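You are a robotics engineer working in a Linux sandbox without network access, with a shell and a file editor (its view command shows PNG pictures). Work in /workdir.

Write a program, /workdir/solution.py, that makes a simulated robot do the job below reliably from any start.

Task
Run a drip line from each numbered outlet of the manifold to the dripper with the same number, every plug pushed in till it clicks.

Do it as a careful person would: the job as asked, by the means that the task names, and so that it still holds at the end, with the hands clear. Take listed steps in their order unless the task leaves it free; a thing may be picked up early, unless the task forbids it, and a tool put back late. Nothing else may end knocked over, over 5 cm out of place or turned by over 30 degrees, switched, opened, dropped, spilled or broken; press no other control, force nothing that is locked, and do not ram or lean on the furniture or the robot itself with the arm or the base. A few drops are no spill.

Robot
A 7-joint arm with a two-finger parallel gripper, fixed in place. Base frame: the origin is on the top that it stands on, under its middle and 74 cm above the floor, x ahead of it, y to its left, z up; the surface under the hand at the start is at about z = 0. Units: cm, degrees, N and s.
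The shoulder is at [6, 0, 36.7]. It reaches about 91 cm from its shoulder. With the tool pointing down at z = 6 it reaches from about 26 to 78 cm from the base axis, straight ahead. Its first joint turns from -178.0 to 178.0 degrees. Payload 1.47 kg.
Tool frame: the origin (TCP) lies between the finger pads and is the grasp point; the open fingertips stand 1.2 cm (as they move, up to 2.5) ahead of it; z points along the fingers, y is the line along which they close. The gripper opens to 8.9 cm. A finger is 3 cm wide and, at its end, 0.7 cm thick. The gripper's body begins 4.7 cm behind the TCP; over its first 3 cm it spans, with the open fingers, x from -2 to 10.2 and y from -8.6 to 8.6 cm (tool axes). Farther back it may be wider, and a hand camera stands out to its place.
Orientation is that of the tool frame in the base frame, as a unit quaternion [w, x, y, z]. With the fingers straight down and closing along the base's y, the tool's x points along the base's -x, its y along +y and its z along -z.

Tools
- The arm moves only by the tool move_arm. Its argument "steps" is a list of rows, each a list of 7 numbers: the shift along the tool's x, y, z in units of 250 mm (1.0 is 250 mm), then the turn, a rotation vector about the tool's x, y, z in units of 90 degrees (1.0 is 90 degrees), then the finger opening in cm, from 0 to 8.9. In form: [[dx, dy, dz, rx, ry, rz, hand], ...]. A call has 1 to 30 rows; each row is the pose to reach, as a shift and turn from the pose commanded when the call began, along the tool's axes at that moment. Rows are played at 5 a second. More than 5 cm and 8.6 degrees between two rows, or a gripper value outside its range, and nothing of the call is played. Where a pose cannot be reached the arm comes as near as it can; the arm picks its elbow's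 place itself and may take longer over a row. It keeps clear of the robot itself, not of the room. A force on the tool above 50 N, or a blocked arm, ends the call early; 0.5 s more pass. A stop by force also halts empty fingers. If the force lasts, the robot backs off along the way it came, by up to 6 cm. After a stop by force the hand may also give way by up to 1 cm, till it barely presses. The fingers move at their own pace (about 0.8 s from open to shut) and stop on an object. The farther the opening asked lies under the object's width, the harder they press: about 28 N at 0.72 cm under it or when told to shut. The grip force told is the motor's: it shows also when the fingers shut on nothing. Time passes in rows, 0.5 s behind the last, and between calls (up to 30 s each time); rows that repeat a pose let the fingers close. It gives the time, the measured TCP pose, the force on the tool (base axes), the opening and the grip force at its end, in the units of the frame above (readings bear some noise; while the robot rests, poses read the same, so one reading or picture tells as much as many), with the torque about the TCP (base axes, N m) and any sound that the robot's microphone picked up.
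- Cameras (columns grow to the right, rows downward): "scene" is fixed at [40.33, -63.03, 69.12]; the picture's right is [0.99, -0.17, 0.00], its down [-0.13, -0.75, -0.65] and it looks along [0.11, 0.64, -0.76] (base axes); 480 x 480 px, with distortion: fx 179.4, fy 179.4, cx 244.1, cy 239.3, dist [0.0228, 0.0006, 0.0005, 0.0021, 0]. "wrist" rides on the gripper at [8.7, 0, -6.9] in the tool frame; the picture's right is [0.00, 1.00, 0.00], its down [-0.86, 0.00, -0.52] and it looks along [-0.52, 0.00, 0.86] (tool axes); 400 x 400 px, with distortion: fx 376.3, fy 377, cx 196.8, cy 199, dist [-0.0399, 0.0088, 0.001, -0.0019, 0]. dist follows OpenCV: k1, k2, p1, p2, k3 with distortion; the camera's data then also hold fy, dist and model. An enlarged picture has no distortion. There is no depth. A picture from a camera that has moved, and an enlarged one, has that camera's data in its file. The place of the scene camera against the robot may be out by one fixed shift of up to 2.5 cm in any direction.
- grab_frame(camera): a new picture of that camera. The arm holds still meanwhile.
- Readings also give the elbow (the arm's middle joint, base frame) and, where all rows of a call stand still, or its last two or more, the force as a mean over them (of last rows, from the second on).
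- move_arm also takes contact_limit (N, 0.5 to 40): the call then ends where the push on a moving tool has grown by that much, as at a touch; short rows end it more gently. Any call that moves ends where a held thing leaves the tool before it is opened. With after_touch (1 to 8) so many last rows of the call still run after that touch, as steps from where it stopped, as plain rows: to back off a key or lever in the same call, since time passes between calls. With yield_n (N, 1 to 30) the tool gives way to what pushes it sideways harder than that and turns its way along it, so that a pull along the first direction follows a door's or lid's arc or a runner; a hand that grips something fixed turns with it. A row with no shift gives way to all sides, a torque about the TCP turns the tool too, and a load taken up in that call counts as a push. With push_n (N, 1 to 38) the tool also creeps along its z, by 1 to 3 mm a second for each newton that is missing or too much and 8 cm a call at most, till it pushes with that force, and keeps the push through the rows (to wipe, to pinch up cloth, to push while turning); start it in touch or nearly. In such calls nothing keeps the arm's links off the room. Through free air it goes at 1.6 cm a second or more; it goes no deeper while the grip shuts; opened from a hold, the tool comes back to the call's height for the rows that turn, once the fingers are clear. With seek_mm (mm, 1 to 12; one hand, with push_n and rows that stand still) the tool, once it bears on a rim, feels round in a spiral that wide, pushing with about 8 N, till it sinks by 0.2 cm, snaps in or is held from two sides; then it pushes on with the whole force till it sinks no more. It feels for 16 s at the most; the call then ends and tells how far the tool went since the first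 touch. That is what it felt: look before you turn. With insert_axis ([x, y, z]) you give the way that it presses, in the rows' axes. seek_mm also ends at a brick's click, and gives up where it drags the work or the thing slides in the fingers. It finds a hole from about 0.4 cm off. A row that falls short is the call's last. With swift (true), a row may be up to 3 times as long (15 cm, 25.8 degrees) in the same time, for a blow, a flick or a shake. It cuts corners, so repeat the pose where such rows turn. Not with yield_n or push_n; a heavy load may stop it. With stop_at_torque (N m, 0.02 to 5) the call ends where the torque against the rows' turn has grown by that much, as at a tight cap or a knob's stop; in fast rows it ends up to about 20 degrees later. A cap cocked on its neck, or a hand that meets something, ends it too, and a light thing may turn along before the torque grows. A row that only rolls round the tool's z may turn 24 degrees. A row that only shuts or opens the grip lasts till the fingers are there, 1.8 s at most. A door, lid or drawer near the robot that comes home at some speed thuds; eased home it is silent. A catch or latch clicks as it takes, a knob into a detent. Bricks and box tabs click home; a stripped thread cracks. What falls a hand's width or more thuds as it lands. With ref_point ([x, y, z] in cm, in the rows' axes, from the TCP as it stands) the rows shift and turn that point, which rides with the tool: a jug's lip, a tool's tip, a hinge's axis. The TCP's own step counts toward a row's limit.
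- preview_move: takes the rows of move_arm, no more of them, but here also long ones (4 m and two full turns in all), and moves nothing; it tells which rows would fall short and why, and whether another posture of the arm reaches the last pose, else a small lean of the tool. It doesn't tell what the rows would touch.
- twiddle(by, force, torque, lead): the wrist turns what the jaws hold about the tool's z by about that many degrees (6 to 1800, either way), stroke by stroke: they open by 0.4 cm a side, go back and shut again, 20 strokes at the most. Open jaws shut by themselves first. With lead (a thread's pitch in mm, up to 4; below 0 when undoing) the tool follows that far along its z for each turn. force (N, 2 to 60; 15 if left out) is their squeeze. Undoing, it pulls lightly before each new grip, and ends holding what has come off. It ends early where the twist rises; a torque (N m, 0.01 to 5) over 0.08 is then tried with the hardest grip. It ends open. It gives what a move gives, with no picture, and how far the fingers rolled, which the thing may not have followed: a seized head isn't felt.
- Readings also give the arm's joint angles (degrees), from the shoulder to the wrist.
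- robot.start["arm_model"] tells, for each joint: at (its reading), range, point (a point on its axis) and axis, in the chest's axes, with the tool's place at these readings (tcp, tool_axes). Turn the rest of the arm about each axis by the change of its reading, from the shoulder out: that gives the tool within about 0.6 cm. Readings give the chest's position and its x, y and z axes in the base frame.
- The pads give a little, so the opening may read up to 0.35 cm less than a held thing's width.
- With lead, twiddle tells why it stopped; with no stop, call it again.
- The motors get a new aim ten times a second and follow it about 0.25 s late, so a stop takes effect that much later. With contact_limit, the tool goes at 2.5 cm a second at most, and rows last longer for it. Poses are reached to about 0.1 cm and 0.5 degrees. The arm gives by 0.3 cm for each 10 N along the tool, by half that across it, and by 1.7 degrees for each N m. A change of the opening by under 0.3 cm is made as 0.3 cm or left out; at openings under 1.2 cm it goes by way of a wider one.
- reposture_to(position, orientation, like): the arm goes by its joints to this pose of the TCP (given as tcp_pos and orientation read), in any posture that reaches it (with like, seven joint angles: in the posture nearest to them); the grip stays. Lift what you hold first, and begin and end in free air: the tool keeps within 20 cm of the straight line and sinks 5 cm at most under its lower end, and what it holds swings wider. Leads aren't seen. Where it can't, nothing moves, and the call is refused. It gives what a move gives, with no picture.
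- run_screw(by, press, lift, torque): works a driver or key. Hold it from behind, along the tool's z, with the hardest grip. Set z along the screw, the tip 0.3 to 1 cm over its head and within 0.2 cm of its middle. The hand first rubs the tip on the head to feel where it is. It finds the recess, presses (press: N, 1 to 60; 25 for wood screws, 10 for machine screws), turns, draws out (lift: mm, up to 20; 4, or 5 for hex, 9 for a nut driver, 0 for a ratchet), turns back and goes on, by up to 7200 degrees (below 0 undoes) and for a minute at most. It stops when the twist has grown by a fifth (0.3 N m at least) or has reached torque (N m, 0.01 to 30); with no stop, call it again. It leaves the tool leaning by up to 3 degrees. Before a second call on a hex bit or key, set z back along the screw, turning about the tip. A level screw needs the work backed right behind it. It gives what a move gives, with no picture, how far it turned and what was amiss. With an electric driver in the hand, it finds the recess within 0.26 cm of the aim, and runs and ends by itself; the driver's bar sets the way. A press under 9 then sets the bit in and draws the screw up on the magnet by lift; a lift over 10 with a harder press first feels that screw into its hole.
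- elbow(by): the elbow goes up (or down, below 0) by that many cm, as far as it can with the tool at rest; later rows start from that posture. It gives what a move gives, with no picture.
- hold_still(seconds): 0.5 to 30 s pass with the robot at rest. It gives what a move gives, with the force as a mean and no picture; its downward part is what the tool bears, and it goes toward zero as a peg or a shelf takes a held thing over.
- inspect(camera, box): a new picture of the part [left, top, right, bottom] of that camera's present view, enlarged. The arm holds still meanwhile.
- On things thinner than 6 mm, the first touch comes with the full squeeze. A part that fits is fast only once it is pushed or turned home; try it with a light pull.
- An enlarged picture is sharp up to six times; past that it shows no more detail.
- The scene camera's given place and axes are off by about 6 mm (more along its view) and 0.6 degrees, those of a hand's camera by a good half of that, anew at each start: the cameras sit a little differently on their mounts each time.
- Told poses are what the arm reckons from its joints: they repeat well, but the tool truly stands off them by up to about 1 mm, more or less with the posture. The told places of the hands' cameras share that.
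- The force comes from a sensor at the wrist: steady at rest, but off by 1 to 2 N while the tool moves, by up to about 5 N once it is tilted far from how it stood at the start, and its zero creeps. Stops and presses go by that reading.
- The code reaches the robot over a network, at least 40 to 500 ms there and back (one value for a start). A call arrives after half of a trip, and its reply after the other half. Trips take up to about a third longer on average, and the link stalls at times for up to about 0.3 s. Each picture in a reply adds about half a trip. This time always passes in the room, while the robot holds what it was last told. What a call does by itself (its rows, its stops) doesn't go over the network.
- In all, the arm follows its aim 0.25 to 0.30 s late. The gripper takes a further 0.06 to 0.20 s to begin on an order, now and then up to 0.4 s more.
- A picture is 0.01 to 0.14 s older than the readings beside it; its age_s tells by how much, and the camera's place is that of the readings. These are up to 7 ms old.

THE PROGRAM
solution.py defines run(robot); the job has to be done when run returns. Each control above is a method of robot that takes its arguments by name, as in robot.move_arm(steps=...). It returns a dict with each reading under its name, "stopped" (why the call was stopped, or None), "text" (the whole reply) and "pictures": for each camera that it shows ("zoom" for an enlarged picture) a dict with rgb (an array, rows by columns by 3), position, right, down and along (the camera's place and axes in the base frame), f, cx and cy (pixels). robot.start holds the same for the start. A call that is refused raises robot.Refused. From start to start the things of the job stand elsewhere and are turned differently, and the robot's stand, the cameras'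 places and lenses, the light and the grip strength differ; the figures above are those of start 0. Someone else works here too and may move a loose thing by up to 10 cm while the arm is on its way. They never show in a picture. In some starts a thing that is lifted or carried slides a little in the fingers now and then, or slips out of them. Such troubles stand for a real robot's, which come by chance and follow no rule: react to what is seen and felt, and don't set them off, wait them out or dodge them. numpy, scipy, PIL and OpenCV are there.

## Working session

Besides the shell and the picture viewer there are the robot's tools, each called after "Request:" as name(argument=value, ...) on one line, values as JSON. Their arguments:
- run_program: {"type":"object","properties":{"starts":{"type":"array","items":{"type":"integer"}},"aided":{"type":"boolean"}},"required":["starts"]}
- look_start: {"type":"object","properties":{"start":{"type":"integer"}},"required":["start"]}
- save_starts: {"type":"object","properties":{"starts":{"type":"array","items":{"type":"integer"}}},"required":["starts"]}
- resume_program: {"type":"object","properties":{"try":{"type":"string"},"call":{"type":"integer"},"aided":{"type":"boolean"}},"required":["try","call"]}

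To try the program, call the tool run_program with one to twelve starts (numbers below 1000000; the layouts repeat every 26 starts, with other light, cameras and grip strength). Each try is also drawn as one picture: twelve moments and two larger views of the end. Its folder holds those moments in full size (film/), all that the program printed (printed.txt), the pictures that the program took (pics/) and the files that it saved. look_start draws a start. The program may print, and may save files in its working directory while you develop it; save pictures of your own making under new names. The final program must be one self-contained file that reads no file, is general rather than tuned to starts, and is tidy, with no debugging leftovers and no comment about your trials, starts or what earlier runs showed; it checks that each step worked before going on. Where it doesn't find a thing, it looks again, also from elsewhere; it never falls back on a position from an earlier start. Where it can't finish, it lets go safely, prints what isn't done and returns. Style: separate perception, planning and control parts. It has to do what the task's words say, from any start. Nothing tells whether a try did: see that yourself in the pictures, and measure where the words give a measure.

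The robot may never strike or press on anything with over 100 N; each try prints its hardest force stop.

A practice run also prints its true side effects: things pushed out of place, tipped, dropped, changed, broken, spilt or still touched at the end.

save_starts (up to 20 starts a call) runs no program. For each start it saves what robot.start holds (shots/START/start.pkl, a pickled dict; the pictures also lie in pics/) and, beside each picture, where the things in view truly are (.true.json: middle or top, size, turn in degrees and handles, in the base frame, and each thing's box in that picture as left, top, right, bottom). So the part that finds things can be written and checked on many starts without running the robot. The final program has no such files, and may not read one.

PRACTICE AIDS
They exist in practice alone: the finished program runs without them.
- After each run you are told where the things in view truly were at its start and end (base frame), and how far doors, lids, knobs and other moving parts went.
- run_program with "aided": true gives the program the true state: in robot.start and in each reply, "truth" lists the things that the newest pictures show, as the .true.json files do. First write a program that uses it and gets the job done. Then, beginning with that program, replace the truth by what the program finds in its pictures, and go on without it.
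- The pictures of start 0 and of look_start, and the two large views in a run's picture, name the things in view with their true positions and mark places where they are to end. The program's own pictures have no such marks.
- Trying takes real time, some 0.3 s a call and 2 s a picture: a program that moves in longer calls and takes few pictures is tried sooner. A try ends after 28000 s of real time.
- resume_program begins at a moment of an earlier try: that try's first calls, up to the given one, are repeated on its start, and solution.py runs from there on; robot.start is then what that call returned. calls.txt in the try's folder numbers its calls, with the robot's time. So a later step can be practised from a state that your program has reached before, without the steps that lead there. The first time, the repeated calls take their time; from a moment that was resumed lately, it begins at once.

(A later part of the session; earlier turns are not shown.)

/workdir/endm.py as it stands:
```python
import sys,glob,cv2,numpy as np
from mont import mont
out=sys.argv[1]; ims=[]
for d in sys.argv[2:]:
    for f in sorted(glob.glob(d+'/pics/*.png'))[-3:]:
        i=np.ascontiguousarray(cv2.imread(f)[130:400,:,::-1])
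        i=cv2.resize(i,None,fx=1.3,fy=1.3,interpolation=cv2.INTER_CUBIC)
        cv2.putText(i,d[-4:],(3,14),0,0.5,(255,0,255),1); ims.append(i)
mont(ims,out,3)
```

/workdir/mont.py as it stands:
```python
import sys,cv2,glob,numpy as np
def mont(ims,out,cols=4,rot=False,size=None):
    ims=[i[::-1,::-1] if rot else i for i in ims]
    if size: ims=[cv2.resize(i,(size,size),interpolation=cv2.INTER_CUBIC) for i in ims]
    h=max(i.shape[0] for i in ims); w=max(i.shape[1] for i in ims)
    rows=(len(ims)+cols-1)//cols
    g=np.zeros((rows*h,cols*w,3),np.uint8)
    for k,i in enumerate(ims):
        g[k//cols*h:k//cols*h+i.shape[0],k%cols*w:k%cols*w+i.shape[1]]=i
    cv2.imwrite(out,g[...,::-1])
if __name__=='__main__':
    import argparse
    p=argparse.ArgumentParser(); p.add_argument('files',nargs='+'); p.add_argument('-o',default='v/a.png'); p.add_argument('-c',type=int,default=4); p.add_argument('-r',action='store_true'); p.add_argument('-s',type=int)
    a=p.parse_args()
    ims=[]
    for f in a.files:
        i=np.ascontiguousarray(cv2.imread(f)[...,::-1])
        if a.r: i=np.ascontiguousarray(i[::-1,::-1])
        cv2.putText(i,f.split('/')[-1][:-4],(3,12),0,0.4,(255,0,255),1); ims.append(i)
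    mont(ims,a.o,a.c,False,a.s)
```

View /workdir/v/end_a.png

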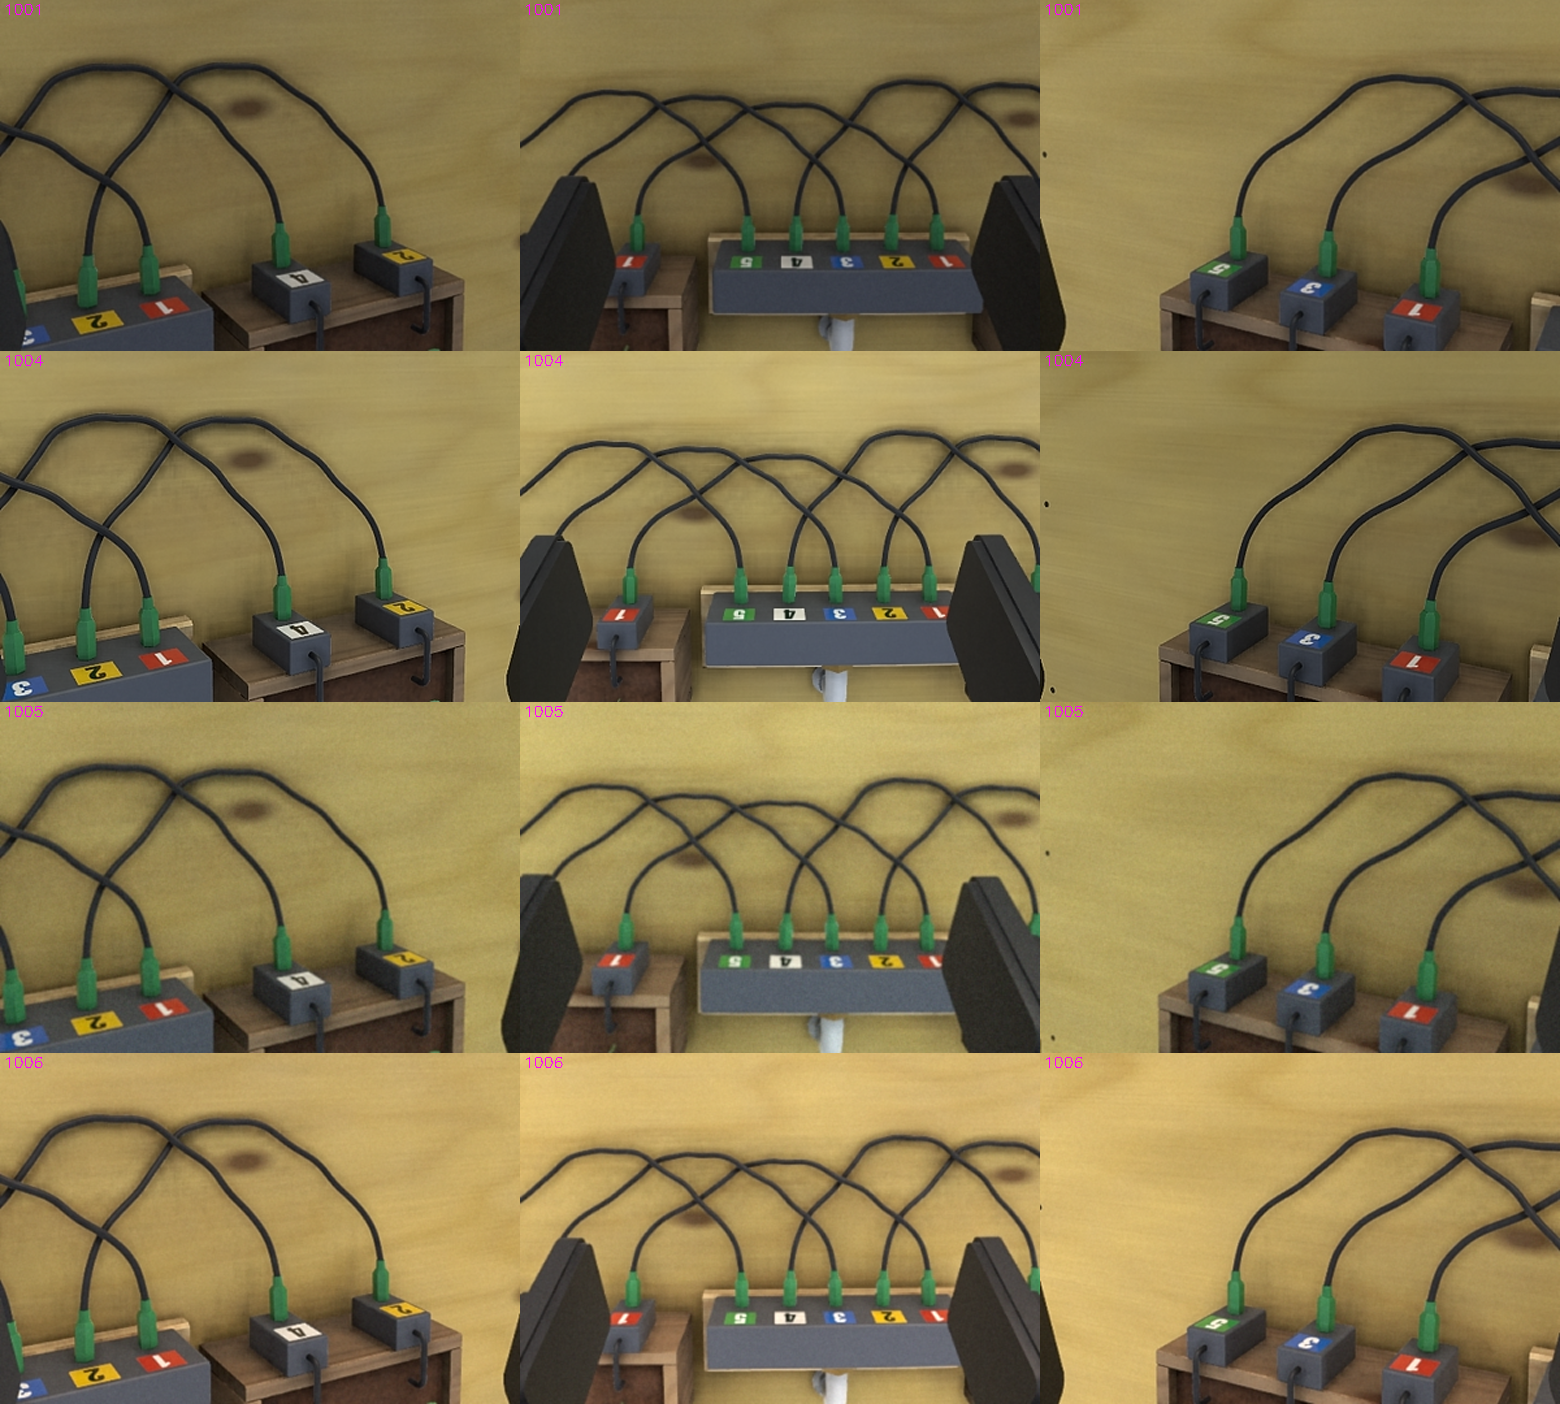

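View /workdir/v/end_b.png

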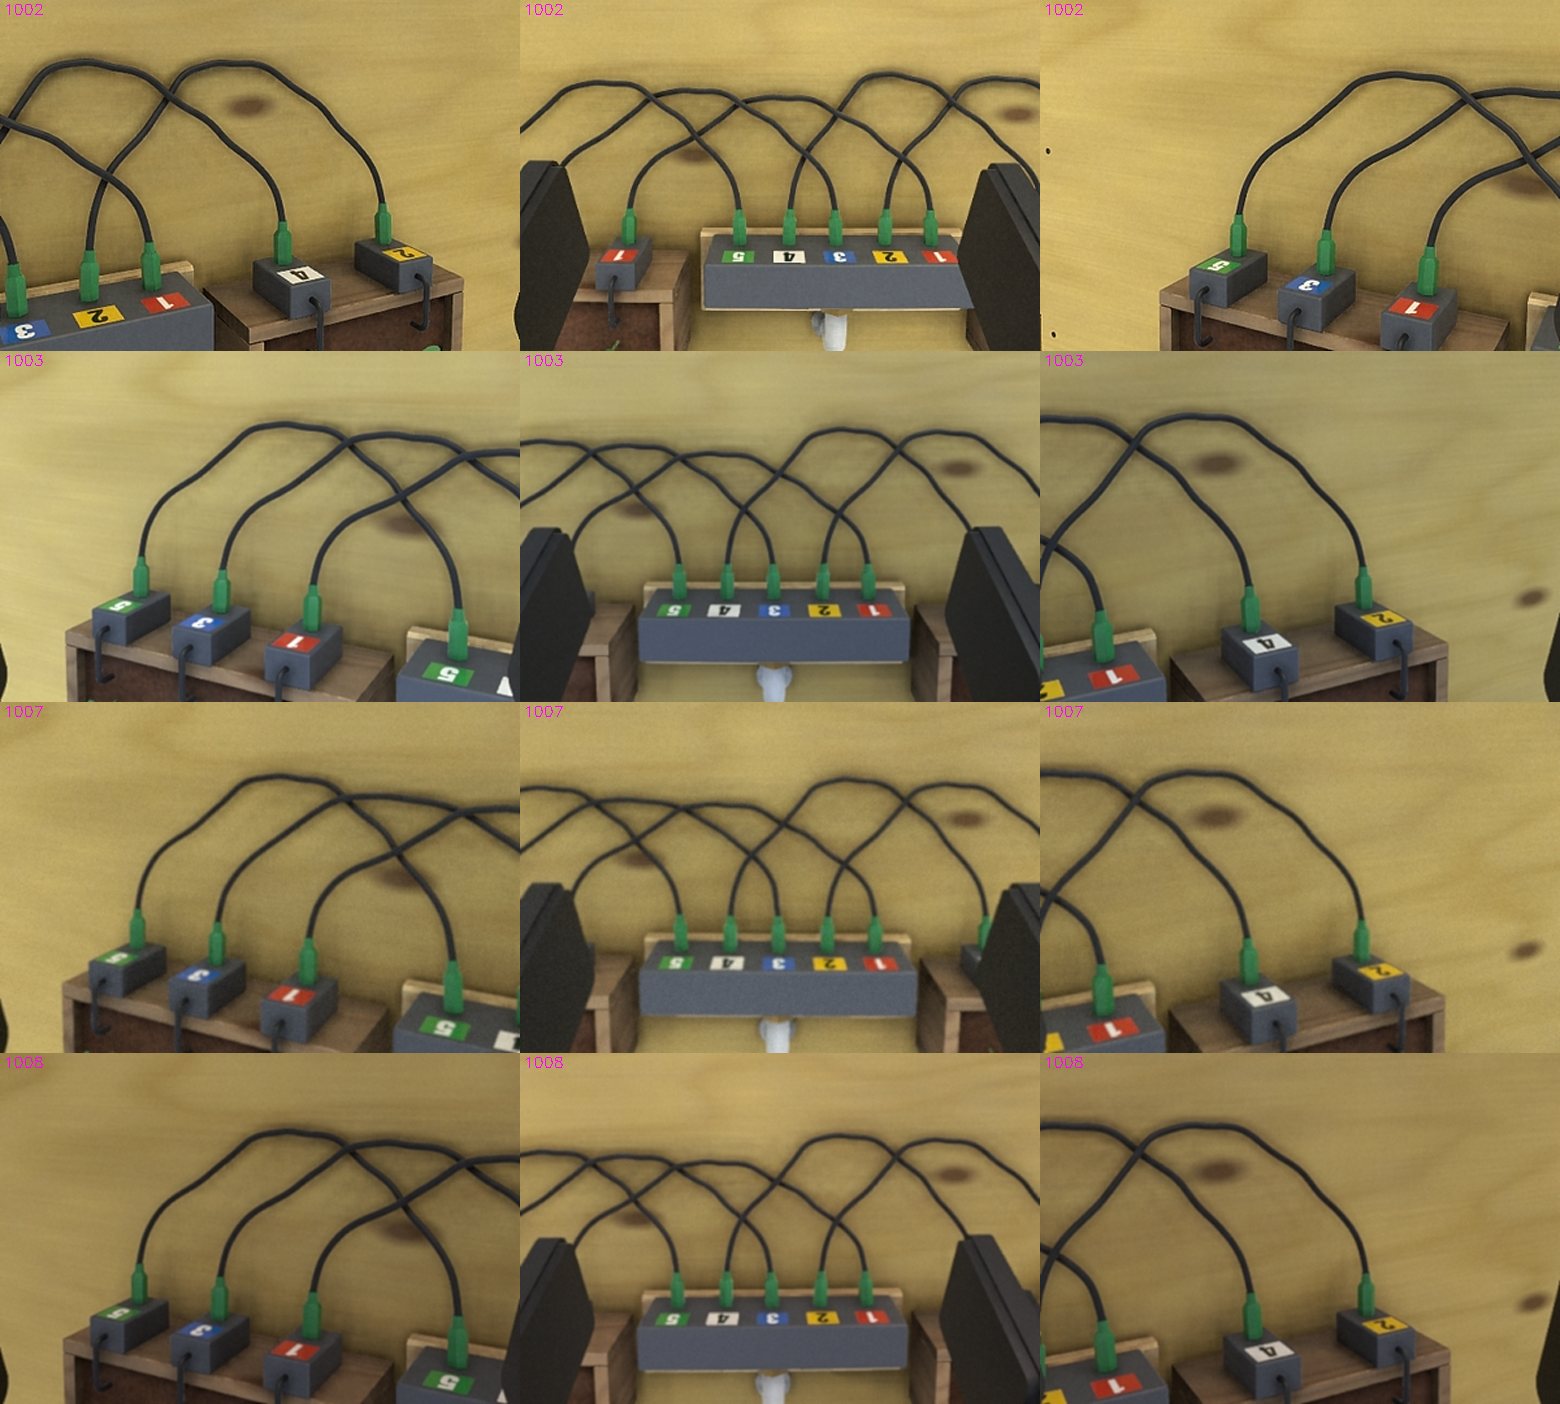

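View /workdir/v/end_c.png

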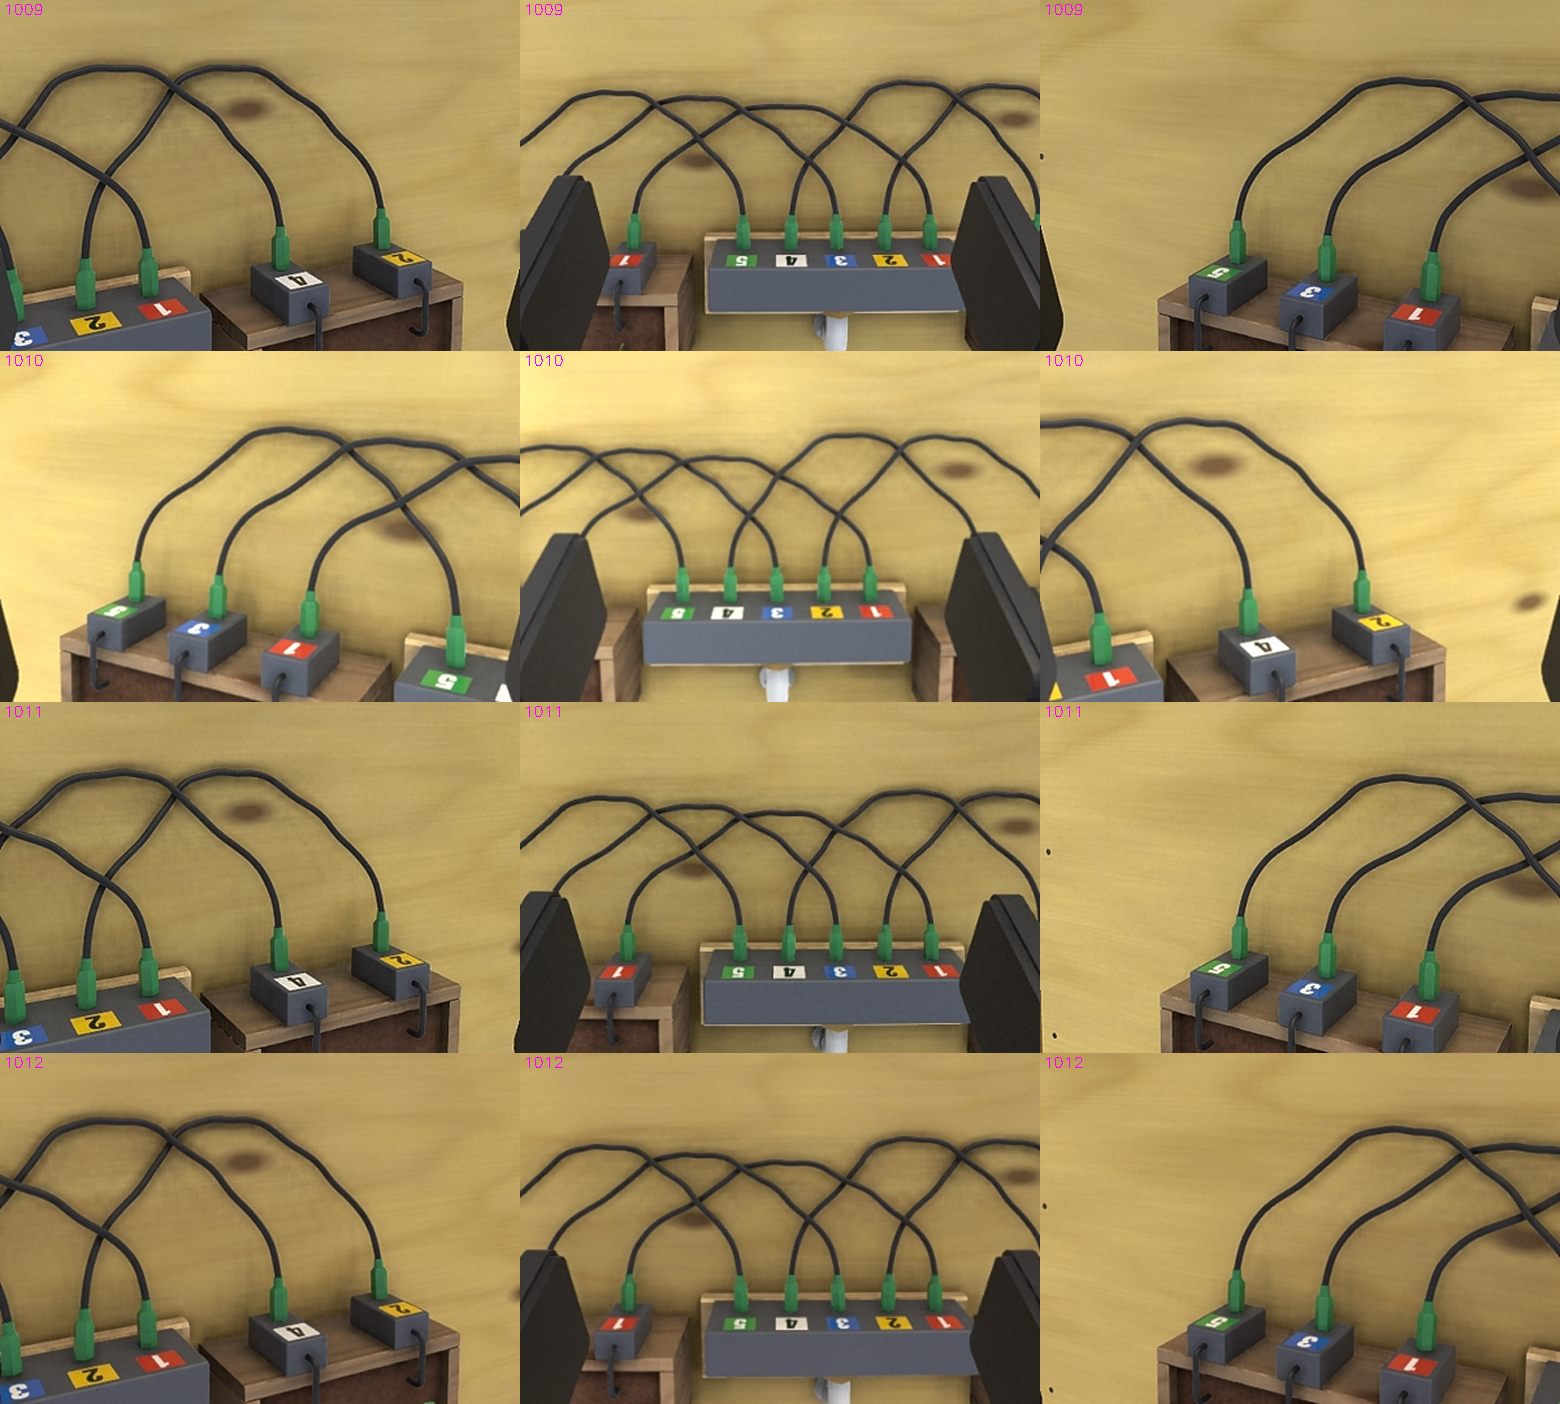

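Request:
run_program(starts=[1013,1014,1015,1016,1017,1018,1019,1020,1021,1022,1023,1024])

```text
start 1013: the program ran to its end; ended at 1090 s after 405 calls; force stops 0; side effects: none; picture: runs/024_start1013/film.png
truly, at the start (base frame, cm): drip line middle [53.6, -52.9, 0.3]; drip line middle [48.9, -31.9, 0.3]; drip line plug middle [37.9, -35.9, 0.7], turned 123.0 degrees; drip line middle [47.0, -23.8, 0.5]; drip line plug middle [35.8, -28.1, 0.7], turned 99.0 degrees; drip line plug middle [35.4, -21.9, 0.7], turned 94.0 degrees; drip line middle [46.8, -14.7, 0.5]; drip line plug middle [35.3, -14.7, 0.7], turned 80.0 degrees; drip line plug middle [35.6, -12.7, 0.8], turned 89.0 degrees; drip line middle [47.9, -8.2, 0.5]; drip line plug middle [37.2, -4.0, 0.7], turned 56.0 degrees; drip line plug middle [39.1, -0.6, 0.7], turned 61.0 degrees
truly, at the end (base frame, cm): drip line middle [42.1, 2.6, 3.2]; drip line plug middle [32.8, -10.7, 4.5], turned 92.0 degrees; drip line plug middle [32.8, 15.9, 4.5], turned 88.0 degrees; drip line middle [42.2, -37.4, 2.4]; drip line plug middle [32.7, -49.9, 4.5], turned 92.0 degrees; drip line plug middle [32.8, -24.7, 4.5], turned 88.0 degrees; drip line middle [41.3, -14.6, 3.2]; drip line plug middle [32.7, -29.1, 4.5], turned 91.0 degrees; drip line plug middle [32.7, 0.0, 4.5], turned 89.0 degrees; drip line middle [41.7, -6.0, 3.4]; drip line plug middle [32.7, 8.0, 4.5], turned -92.0 degrees; drip line plug middle [32.7, -19.9, 4.5], turned -88.0 degrees; drip line middle [42.4, -27.8, 2.6]; drip line plug middle [32.7, -40.0, 4.5], turned 91.0 degrees; drip line plug middle [32.8, -15.5, 4.5], turned 88.0 degrees
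The line with the yellow number is done.
The line with the white number is done.
The line with the red number is done.
The line with the blue number is done.
The line with the green number is done.

start 1014: the program ran to its end; ended at 925 s after 385 calls; force stops 0; side effects: none; picture: runs/024_start1014/film.png
truly, at the start (base frame, cm): drip line middle [50.3, -34.2, 0.8]; drip line plug middle [42.8, -43.4, 0.8], turned 130.0 degrees; drip line plug middle [39.3, -38.8, 0.8], turned 123.0 degrees; drip line middle [49.8, -31.3, 0.5]; drip line plug middle [37.6, -30.6, 0.7], turned 72.0 degrees; drip line plug middle [42.2, -21.1, 0.7], turned 49.0 degrees; drip line middle [49.2, -6.7, 0.3]; drip line plug middle [40.6, -14.6, 0.7], turned 120.0 degrees; drip line plug middle [38.1, -10.3, 0.7], turned 120.0 degrees; drip line middle [44.6, 6.5, 0.4]; drip line plug middle [36.7, -1.1, 0.7], turned 120.0 degrees; drip line plug middle [34.1, 3.3, 0.7], turned 120.0 degrees; drip line middle [62.1, 13.9, 0.3]; drip line plug middle [51.4, 9.0, 0.7], turned 103.0 degrees; drip line plug middle [50.3, 13.8, 0.7], turned 103.0 degrees
truly, at the end (base frame, cm): drip line middle [41.8, -1.0, 3.1]; drip line plug middle [32.9, -14.9, 4.5], turned 93.0 degrees; drip line plug middle [32.7, 12.9, 4.5], turned 88.0 degrees; drip line middle [42.0, 7.5, 3.4]; drip line plug middle [32.7, 20.9, 4.5], turned -92.0 degrees; drip line plug middle [32.7, -5.7, 4.5], turned -88.0 degrees; drip line middle [42.1, -32.3, 2.4]; drip line plug middle [32.7, -19.6, 4.5], turned 89.0 degrees; drip line middle [42.1, -22.8, 2.6]; drip line plug middle [32.7, -10.4, 4.5], turned 90.0 degrees; drip line middle [41.4, -9.5, 3.2]; drip line plug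 middle [32.9, -24.1, 4.5], turned 93.0 degrees; drip line plug middle [32.7, 5.0, 4.5], turned 89.0 degrees
The line with the yellow number is done.
The line with the white number is done.
The line with the red number is done.
The line with the blue number is done.
The line with the green number is done.

start 1015: the program ran to its end; ended at 1053 s after 415 calls; force stops 0; side effects: none; picture: runs/024_start1015/film.png
truly, at the start (base frame, cm): drip line middle [53.7, -45.3, 0.3]; drip line plug middle [42.0, -45.3, 0.7], turned 78.0 degrees; drip line plug middle [43.1, -40.4, 0.7], turned 78.0 degrees; drip line middle [44.3, -35.3, 0.3]; drip line plug middle [35.3, -43.0, 0.7], turned 115.0 degrees; drip line plug middle [33.2, -38.4, 0.7], turned 115.0 degrees; drip line middle [48.6, -19.4, 0.3]; drip line plug middle [39.6, -27.0, 0.7], turned 118.0 degrees; drip line plug middle [37.3, -22.6, 0.7], turned 118.0 degrees; drip line middle [42.8, -0.9, 0.3]; drip line plug middle [32.1, -2.4, 0.7], turned 83.0 degrees; drip line plug middle [32.6, 2.6, 0.7], turned 84.0 degrees; drip line middle [60.8, -1.7, 0.3]; drip line plug middle [49.5, 1.3, 0.7], turned 63.0 degrees; drip line plug middle [51.7, 5.7, 0.7], turned 63.0 degrees
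truly, at the end (base frame, cm): drip line middle [42.3, -27.6, 2.4]; drip line plug middle [32.7, -39.9, 4.5], turned 92.0 degrees; drip line plug middle [32.7, -15.4, 4.5], turned 89.0 degrees; drip line middle [42.1, -37.0, 2.3]; drip line plug middle [32.7, -50.0, 4.5], turned 91.0 degrees; drip line plug middle [32.7, -24.6, 4.5], turned 90.0 degrees; drip line middle [42.0, 2.5, 3.0]; drip line plug middle [32.7, -10.8, 4.5], turned 91.0 degrees; drip line plug middle [32.7, 15.9, 4.5], turned 88.0 degrees; drip line middle [41.1, -14.5, 3.1]; drip line plug middle [32.7, -29.1, 4.5], turned 91.0 degrees; drip line plug middle [32.7, -0.1, 4.5], turned 87.0 degrees; drip line middle [41.7, -6.0, 3.1]; drip line plug middle [32.7, -19.9, 4.5], turned 93.0 degrees; drip line plug middle [32.7, 8.0, 4.5], turned 89.0 degrees
The line with the yellow number is done.
The line with the white number is done.
The line with the red number is done.
The line with the blue number is done.
The line with the green number is done.

start 1016: the program ran to its end; ended at 899 s after 379 calls; force stops 0; side effects: none; picture: runs/024_start1016/film.png
truly, at the start (base frame, cm): drip line middle [56.3, 2.9, 0.4]; drip line plug middle [45.5, -1.4, 0.9], turned 99.0 degrees; drip line plug middle [44.6, 3.2, 0.7], turned 101.0 degrees; drip line middle [43.0, -2.8, 0.3]; drip line plug middle [31.4, -1.5, 0.7], turned 71.0 degrees; drip line plug middle [33.0, 3.3, 0.7], turned 71.0 degrees; drip line middle [48.4, 15.7, 0.3]; drip line plug middle [37.4, 11.7, 0.7], turned 98.0 degrees; drip line plug middle [36.7, 16.7, 0.7], turned 98.0 degrees; drip line middle [53.8, 32.4, 0.3]; drip line plug middle [42.2, 33.8, 0.7], turned 71.0 degrees; drip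 line plug middle [43.8, 38.5, 0.7], turned 71.0 degrees; drip line middle [54.1, 55.7, 0.3]; drip line plug middle [44.5, 49.0, 0.7], turned 113.0 degrees; drip line plug middle [42.6, 53.6, 0.7], turned 113.0 degrees
truly, at the end (base frame, cm): drip line middle [41.3, 30.5, 3.0]; drip line plug middle [32.8, 15.9, 4.5], turned 92.0 degrees; drip line middle [42.4, 17.3, 2.9]; drip line plug middle [32.7, 5.0, 4.5], turned 91.0 degrees; drip line middle [41.5, 39.0, 2.8]; drip line plug middle [32.7, 25.1, 4.5], turned 91.0 degrees; drip line middle [42.3, 7.8, 3.0]; drip line plug middle [32.7, -5.0, 4.5], turned 90.0 degrees; drip line plug middle [32.7, 20.4, 4.5], turned 89.0 degrees; drip line middle [41.8, 47.6, 2.6]
The line with the green number is done.
The line with the blue number is done.
The line with the red number is done.
The line with the white number is done.
The line with the yellow number is done.

start 1017: the program ran to its end; ended at 982 s after 373 calls; force stops 0; side effects: none; picture: runs/024_start1017/film.png
truly, at the start (base frame, cm): drip line middle [52.6, -50.8, 0.3]; drip line plug middle [41.9, -55.5, 0.7], turned 101.0 degrees; drip line plug middle [40.9, -50.6, 0.7], turned 101.0 degrees; drip line middle [48.6, -40.7, 0.3]; drip line plug middle [37.1, -43.0, 0.7], turned 89.0 degrees; drip line plug middle [37.2, -38.0, 0.7], turned 89.0 degrees; drip line middle [47.8, -26.4, 0.3]; drip line plug middle [36.5, -23.1, 0.7], turned 61.0 degrees; drip line plug middle [38.9, -18.7, 0.7], turned 61.0 degrees; drip line middle [48.2, -6.0, 0.3]; drip line plug middle [37.4, -10.5, 0.7], turned 101.0 degrees; drip line plug middle [36.5, -5.6, 0.7], turned 101.0 degrees; drip line middle [52.8,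 2.7, 0.3]; drip line plug middle [41.6, -0.7, 0.7], turned 95.0 degrees; drip line plug middle [41.2, 4.3, 0.7], turned 95.0 degrees
truly, at the end (base frame, cm): drip line middle [42.1, -37.3, 2.4]; drip line plug middle [32.7, -49.9, 4.5], turned 92.0 degrees; drip line plug middle [32.7, -24.6, 4.5], turned 89.0 degrees; drip line middle [42.0, 2.7, 3.1]; drip line plug middle [32.7, -10.7, 4.5], turned 92.0 degrees; drip line plug middle [32.7, 16.0, 4.5], turned 90.0 degrees; drip line middle [41.6, -6.1, 3.1]; drip line plug middle [32.7, -20.0, 4.5], turned 91.0 degrees; drip line plug middle [32.7, 8.0, 4.5], turned 89.0 degrees; drip line middle [42.4, -27.7, 2.4]; drip line plug middle [32.8, -39.9, 4.5], turned 92.0 degrees; drip line plug middle [32.8, -15.5, 4.5], turned 88.0 degrees; drip line middle [41.4, -14.7, 3.1]; drip line plug middle [32.8, -29.1, 4.5], turned 93.0 degrees; drip line plug middle [32.8, -0.1, 4.5], turned 87.0 degrees
The line with the yellow number is done.
The line with the white number is done.
The line with the red number is done.
The line with the blue number is done.
The line with the green number is done.

start 1018: the program ran to its end; ended at 864 s after 379 calls; force stops 0; side effects: none; picture: runs/024_start1018/film.png
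truly, at the start (base frame, cm): drip line middle [57.6, -5.2, 0.3]; drip line plug middle [46.0, -6.7, 0.7], turned 85.0 degrees; drip line plug middle [46.5, -1.7, 0.7], turned 85.0 degrees; drip line middle [55.5, 6.5, 0.3]; drip line plug middle [43.8, 7.2, 0.7], turned 74.0 degrees; drip line plug middle [45.2, 12.0, 0.7], turned 74.0 degrees; drip line middle [45.5, 26.1, 0.3]; drip line plug middle [33.9, 27.7, 0.7], turned 70.0 degrees; drip line plug middle [35.6, 32.4, 0.7], turned 70.0 degrees; drip line middle [47.4, 45.4, 0.3]; drip line plug middle [37.2, 40.4, 0.7], turned 111.0 degrees; drip line plug middle [35.4, 45.1, 0.7], turned 111.0 degrees; drip line middle [59.5, 52.3, 0.3]; drip line plug middle [48.0, 50.4, 0.7], turned 87.0 degrees; drip line plug middle [48.2, 55.4, 0.7], turned 87.0 degrees
truly, at the end (base frame, cm): drip line middle [42.5, 17.3, 3.0]; drip line plug middle [32.7, 5.0, 4.5], turned 91.0 degrees; drip line plug middle [32.7, 29.5, 4.5], turned 88.0 degrees; drip line middle [41.4, 30.5, 3.0]; drip line plug middle [32.8, 15.9, 4.5], turned 93.0 degrees; drip line plug middle [32.7, 44.9, 4.5], turned 87.0 degrees; drip line middle [41.8, 47.6, 2.6]; drip line plug middle [32.7, 34.2, 4.5], turned 91.0 degrees; drip line plug middle [32.7, 61.0, 4.5], turned 89.0 degrees; drip line middle [42.3, 7.5, 3.1]; drip line plug middle [32.7, -5.0, 4.5], turned 91.0 degrees; drip line plug middle [32.7, 20.4, 4.5], turned 89.0 degrees; drip line middle [41.6, 38.9, 2.8]; drip line plug middle [32.7, 25.0, 4.5], turned 91.0 degrees; drip line plug middle [32.7, 52.9, 4.5], turned 87.0 degrees
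The line with the green number is done.
The line with the blue number is done.
The line with the red number is done.
The line with the white number is done.
The line with the yellow number is done.

start 1019: the program ran to its end; ended at 907 s after 378 calls; force stops 0; side effects: none; picture: runs/024_start1019/film.png
truly, at the start (base frame, cm): drip line middle [43.8, -2.2, 0.3]; drip line plug middle [33.1, 2.6, 0.7], turned 53.0 degrees; drip line plug middle [36.1, 6.6, 0.7], turned 53.0 degrees; drip line middle [49.4, 30.2, 0.3]; drip line plug middle [39.8, 23.5, 0.7], turned 112.0 degrees; drip line plug middle [37.9, 28.1, 0.7], turned 112.0 degrees; drip line middle [47.7, 40.4, 0.3]; drip line plug middle [38.1, 34.0, 0.7], turned 109.0 degrees; drip line plug middle [35.9, 38.7, 0.7], turned 110.0 degrees; drip line middle [54.2, 46.0, 0.6]; drip line plug middle [42.7, 44.9, 0.8], turned 85.0 degrees; drip line plug middle [42.9, 48.1, 0.7], turned 91.0 degrees; drip line middle [54.7, 58.2, 0.3]; drip line plug middle [43.0, 57.2, 0.7], turned 82.0 degrees; drip line plug middle [43.7, 62.2, 0.7], turned 82.0 degrees
truly, at the end (base frame, cm): drip line middle [41.4, 40.4, 3.0]; drip line plug middle [32.7, 25.9, 4.5], turned 91.0 degrees; drip line plug middle [32.8, 54.9, 4.5], turned 87.0 degrees; drip line middle [41.6, 49.0, 2.9]; drip line plug middle [32.7, 35.0, 4.5], turned 91.0 degrees; drip line plug middle [32.7, 63.0, 4.5], turned 89.0 degrees; drip line middle [42.4, 17.9, 3.2]; drip line plug middle [32.8, 5.1, 4.5], turned 92.0 degrees; drip line plug middle [32.7, 30.4, 4.5], turned 89.0 degrees; drip line middle [42.4, 27.4, 2.9]; drip line plug middle [32.7, 15.1, 4.5], turned 91.0 degrees; drip line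 plug middle [32.7, 39.6, 4.5], turned 89.0 degrees; drip line middle [41.9, 57.6, 2.7]; drip line plug middle [32.7, 44.2, 4.5], turned 91.0 degrees; drip line plug middle [32.7, 70.9, 4.5], turned 87.0 degrees
The line with the green number is done.
The line with the blue number is done.
The line with the red number is done.
The line with the white number is done.
The line with the yellow number is done.

start 1020: the program ran to its end; ended at 906 s after 384 calls; force stops 0; side effects: none; picture: runs/024_start1020/film.png
truly, at the start (base frame, cm): drip line middle [46.5, 11.1, 0.5]; drip line plug middle [35.7, 6.2, 0.7], turned 102.0 degrees; drip line plug middle [34.8, 11.6, 0.7], turned 101.0 degrees; drip line middle [48.2, 11.2, 0.7]; drip line plug middle [38.7, 19.3, 0.8], turned 34.0 degrees; drip line plug middle [48.2, 23.8, 0.8], turned 15.0 degrees; drip line middle [46.1, 36.1, 0.3]; drip line plug middle [35.3, 31.7, 0.7], turned 97.0 degrees; drip line plug middle [34.1, 37.4, 0.7], turned 97.0 degrees; drip line middle [52.4, 45.7, 0.5]; drip line plug middle [40.5, 47.3, 0.7], turned 69.0 degrees; drip line plug middle [43.9, 54.4, 0.8], turned 56.0 degrees; drip line middle [45.2, 55.8, 0.3]; drip line plug middle [34.6, 60.9, 0.7], turned 52.0 degrees; drip line plug middle [37.7, 64.8, 0.7], turned 52.0 degrees
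truly, at the end (base frame, cm): drip line middle [42.5, 27.4, 3.0]; drip line plug middle [32.7, 15.1, 4.5], turned 92.0 degrees; drip line plug middle [32.7, 39.5, 4.5], turned 88.0 degrees; drip line middle [41.3, 40.5, 3.0]; drip line plug middle [32.8, 25.9, 4.5], turned 93.0 degrees; drip line plug middle [32.7, 54.9, 4.5], turned 88.0 degrees; drip line middle [41.7, 49.0, 2.8]; drip line plug middle [32.8, 35.1, 4.5], turned 93.0 degrees; drip line plug middle [32.8, 62.9, 4.5], turned 87.0 degrees; drip line middle [42.4, 17.7, 3.2]; drip line plug middle [32.7, 5.1, 4.5], turned 92.0 degrees; drip line plug middle [32.7, 30.3, 4.5], turned 88.0 degrees; drip line middle [41.8, 57.7, 2.7]; drip line plug middle [32.7, 44.3, 4.5], turned 92.0 degrees; drip line plug middle [32.7, 71.0, 4.5], turned 89.0 degrees
The line with the green number is done.
The line with the blue number is done.
The line with the red number is done.
The line with the white number is done.
The line with the yellow number is done.

start 1021: the program ran to its end; ended at 921 s after 367 calls; force stops 0; side effects: none; picture: runs/024_start1021/film.png
truly, at the start (base frame, cm): drip line middle [51.7, -60.7, 0.3]; drip line plug middle [40.0, -60.8, 0.7], turned 78.0 degrees; drip line plug middle [41.0, -55.9, 0.7], turned 78.0 degrees; drip line middle [55.6, -39.8, 0.3]; drip line plug middle [44.9, -35.0, 0.7], turned 54.0 degrees; drip line plug middle [47.9, -31.0, 0.7], turned 54.0 degrees; drip line middle [47.9, -19.3, 0.3]; drip line plug middle [38.6, -26.3, 0.7], turned 115.0 degrees; drip line plug middle [36.8, -22.6, 0.7], turned 119.0 degrees; drip line middle [49.7, -14.6, 0.6]; drip line plug middle [37.9, -13.6, 0.8], turned 73.0 degrees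; drip line plug middle [39.8, -8.1, 0.7], turned 70.0 degrees; drip line middle [63.0, -6.6, 0.3]; drip line plug middle [51.9, -2.9, 0.7], turned 59.0 degrees; drip line plug middle [54.5, 1.4, 0.7], turned 59.0 degrees
truly, at the end (base frame, cm): drip line middle [41.4, -19.7, 3.1]; drip line plug middle [32.8, -5.1, 4.5], turned 87.0 degrees; drip line middle [42.0, -2.4, 3.1]; drip line plug middle [32.7, 11.0, 4.5], turned 90.0 degrees; drip line middle [42.1, -42.2, 2.5]; drip line middle [42.4, -32.7, 2.5]; drip line middle [41.6, -11.0, 3.1]; drip line plug middle [32.7, 3.0, 4.5], turned 90.0 degrees
The line with the yellow number is done.
The line with the white number is done.
The line with the red number is done.
The line with the blue number is done.
The line with the green number is done.

start 1022: the program ran to its end; ended at 881 s after 369 calls; force stops 0; side effects: none; picture: runs/024_start1022/film.png
truly, at the start (base frame, cm): drip line middle [52.8, -0.4, 0.6]; drip line plug middle [42.1, -5.9, 0.7], turned 105.0 degrees; drip line plug middle [41.2, 0.4, 1.2], turned 101.0 degrees; drip line middle [44.5, 3.0, 0.3]; drip line plug middle [32.9, 2.0, 0.7], turned 83.0 degrees; drip line plug middle [33.5, 6.9, 0.7], turned 82.0 degrees; drip line middle [48.6, 27.9, 0.3]; drip line plug middle [36.9, 28.2, 0.7], turned 76.0 degrees; drip line plug middle [38.1, 33.0, 0.7], turned 76.0 degrees; drip line middle [46.3, 36.8, 0.3]; drip line plug middle [34.7, 38.5, 0.7], turned 69.0 degrees; drip line plug middle [36.5, 43.2, 0.7], turned 69.0 degrees; drip line middle [54.0, 53.0, 0.3]
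truly, at the end (base frame, cm): drip line middle [42.5, 17.3, 2.9]; drip line plug middle [32.7, 5.0, 4.5], turned 91.0 degrees; drip line middle [41.4, 30.5, 3.0]; drip line plug middle [32.8, 15.9, 4.5], turned 93.0 degrees; drip line middle [42.0, 47.6, 2.5]; drip line middle [41.7, 39.0, 2.8]; drip line plug middle [32.8, 25.1, 4.5], turned 92.0 degrees; drip line middle [42.4, 7.8, 3.1]; drip line plug middle [32.8, -4.9, 4.5], turned 92.0 degrees; drip line plug middle [32.7, 20.4, 4.5], turned 88.0 degrees
The line with the green number is done.
The line with the blue number is done.
The line with the red number is done.
The line with the white number is done.
The line with the yellow number is done.

start 1023: the program ran to its end; ended at 972 s after 383 calls; force stops 0; side effects: none; picture: runs/024_start1023/film.png
truly, at the start (base frame, cm): drip line middle [51.5, 4.4, 0.3]; drip line plug middle [39.8, 4.5, 0.7], turned 77.0 degrees; drip line plug middle [40.8, 9.4, 0.7], turned 77.0 degrees; drip line middle [47.5, 15.5, 0.3]; drip line plug middle [36.7, 19.9, 0.7], turned 56.0 degrees; drip line plug middle [39.5, 24.0, 0.7], turned 56.0 degrees; drip line middle [46.7, 34.7, 0.3]; drip line plug middle [35.6, 30.8, 0.7], turned 97.0 degrees; drip line plug middle [35.0, 35.7, 0.7], turned 97.0 degrees; drip line middle [55.3, 52.9, 0.5]; drip line plug middle [44.7, 47.0, 0.7], turned 108.0 degrees; drip line plug middle [43.6, 54.0, 0.8], turned 97.0 degrees; drip line middle [45.7, 53.7, 0.3]; drip line plug middle [34.3, 50.7, 0.7], turned 92.0 degrees; drip line plug middle [34.2, 55.7, 0.7], turned 93.0 degrees
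truly, at the end (base frame, cm): drip line middle [42.4, 27.4, 3.0]; drip line plug middle [32.7, 15.0, 4.5], turned 91.0 degrees; drip line plug middle [32.7, 39.6, 4.5], turned 89.0 degrees; drip line middle [41.3, 40.3, 3.1]; drip line plug middle [32.7, 25.8, 4.5], turned 91.0 degrees; drip line plug middle [32.8, 54.9, 4.5], turned 87.0 degrees; drip line middle [41.7, 49.0, 2.8]; drip line plug middle [32.7, 35.1, 4.5], turned 93.0 degrees; drip line plug middle [32.8, 62.9, 4.5], turned 87.0 degrees; drip line middle [41.9, 57.6, 2.7]; drip line plug middle [32.7, 44.2, 4.5], turned 91.0 degrees; drip line plug middle [32.7, 70.9, 4.5], turned 87.0 degrees; drip line middle [42.4, 17.7, 3.3]; drip line plug middle [32.7, 5.0, 4.5], turned 91.0 degrees; drip line plug middle [32.7, 30.3, 4.5], turned 88.0 degrees
The line with the green number is done.
The line with the blue number is done.
The line with the red number is done.
The line with the white number is done.
The line with the yellow number is done.

start 1024: the program ran to its end; ended at 1018 s after 406 calls; force stops 0; side effects: none; picture: runs/024_start1024/film.png
truly, at the start (base frame, cm): drip line middle [62.6, 4.5, 0.3]; drip line plug middle [52.1, -0.7, 0.7], turned 104.0 degrees; drip line plug middle [50.9, 4.1, 0.7], turned 104.0 degrees; drip line middle [53.9, 16.1, 0.3]; drip line plug middle [44.7, 8.8, 0.7], turned 116.0 degrees; drip line plug middle [42.5, 13.3, 0.7], turned 116.0 degrees; drip line middle [46.2, 31.1, 0.3]; drip line plug middle [37.8, 23.0, 0.7], turned 121.0 degrees; drip line plug middle [35.2, 27.3, 0.7], turned 121.0 degrees; drip line middle [49.9, 41.6, 0.3]; drip line plug middle [41.1, 33.9, 0.7], turned 118.0 degrees; drip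 line plug middle [38.7, 38.3, 0.7], turned 118.0 degrees; drip line middle [43.8, 52.9, 0.3]; drip line plug middle [32.3, 50.3, 0.7], turned 90.0 degrees; drip line plug middle [32.3, 55.3, 0.7], turned 90.0 degrees
truly, at the end (base frame, cm): drip line middle [42.4, 17.4, 3.0]; drip line plug middle [32.7, 5.0, 4.5], turned 91.0 degrees; drip line plug middle [32.7, 29.6, 4.5], turned 89.0 degrees; drip line middle [41.6, 39.1, 2.8]; drip line plug middle [32.7, 25.1, 4.5], turned 92.0 degrees; drip line plug middle [32.7, 53.0, 4.5], turned 89.0 degrees; drip line middle [41.3, 30.5, 3.0]; drip line plug middle [32.8, 15.9, 4.5], turned 93.0 degrees; drip line plug middle [32.7, 45.0, 4.5], turned 89.0 degrees; drip line middle [42.3, 7.9, 3.1]; drip line plug middle [32.7, -4.9, 4.5], turned 92.0 degrees; drip line plug middle [32.7, 20.4, 4.5], turned 89.0 degrees; drip line middle [41.8, 47.6, 2.6]; drip line plug middle [32.7, 34.2, 4.5], turned 91.0 degrees; drip line plug middle [32.7, 61.0, 4.5], turned 89.0 degrees
The line with the green number is done.
The line with the blue number is done.
The line with the red number is done.
The line with the white number is done.
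The line with the yellow number is done.
```

```bash
cd /workdir; python3 endm.py v/end_a.png runs/024_start101[46] runs/024_start102[12]; python3 endm.py v/end_b.png runs/024_start101[3578]; python3 endm.py v/end_c.png runs/024_start1019 runs/024_start102[034]
```

```text
(no output)
```

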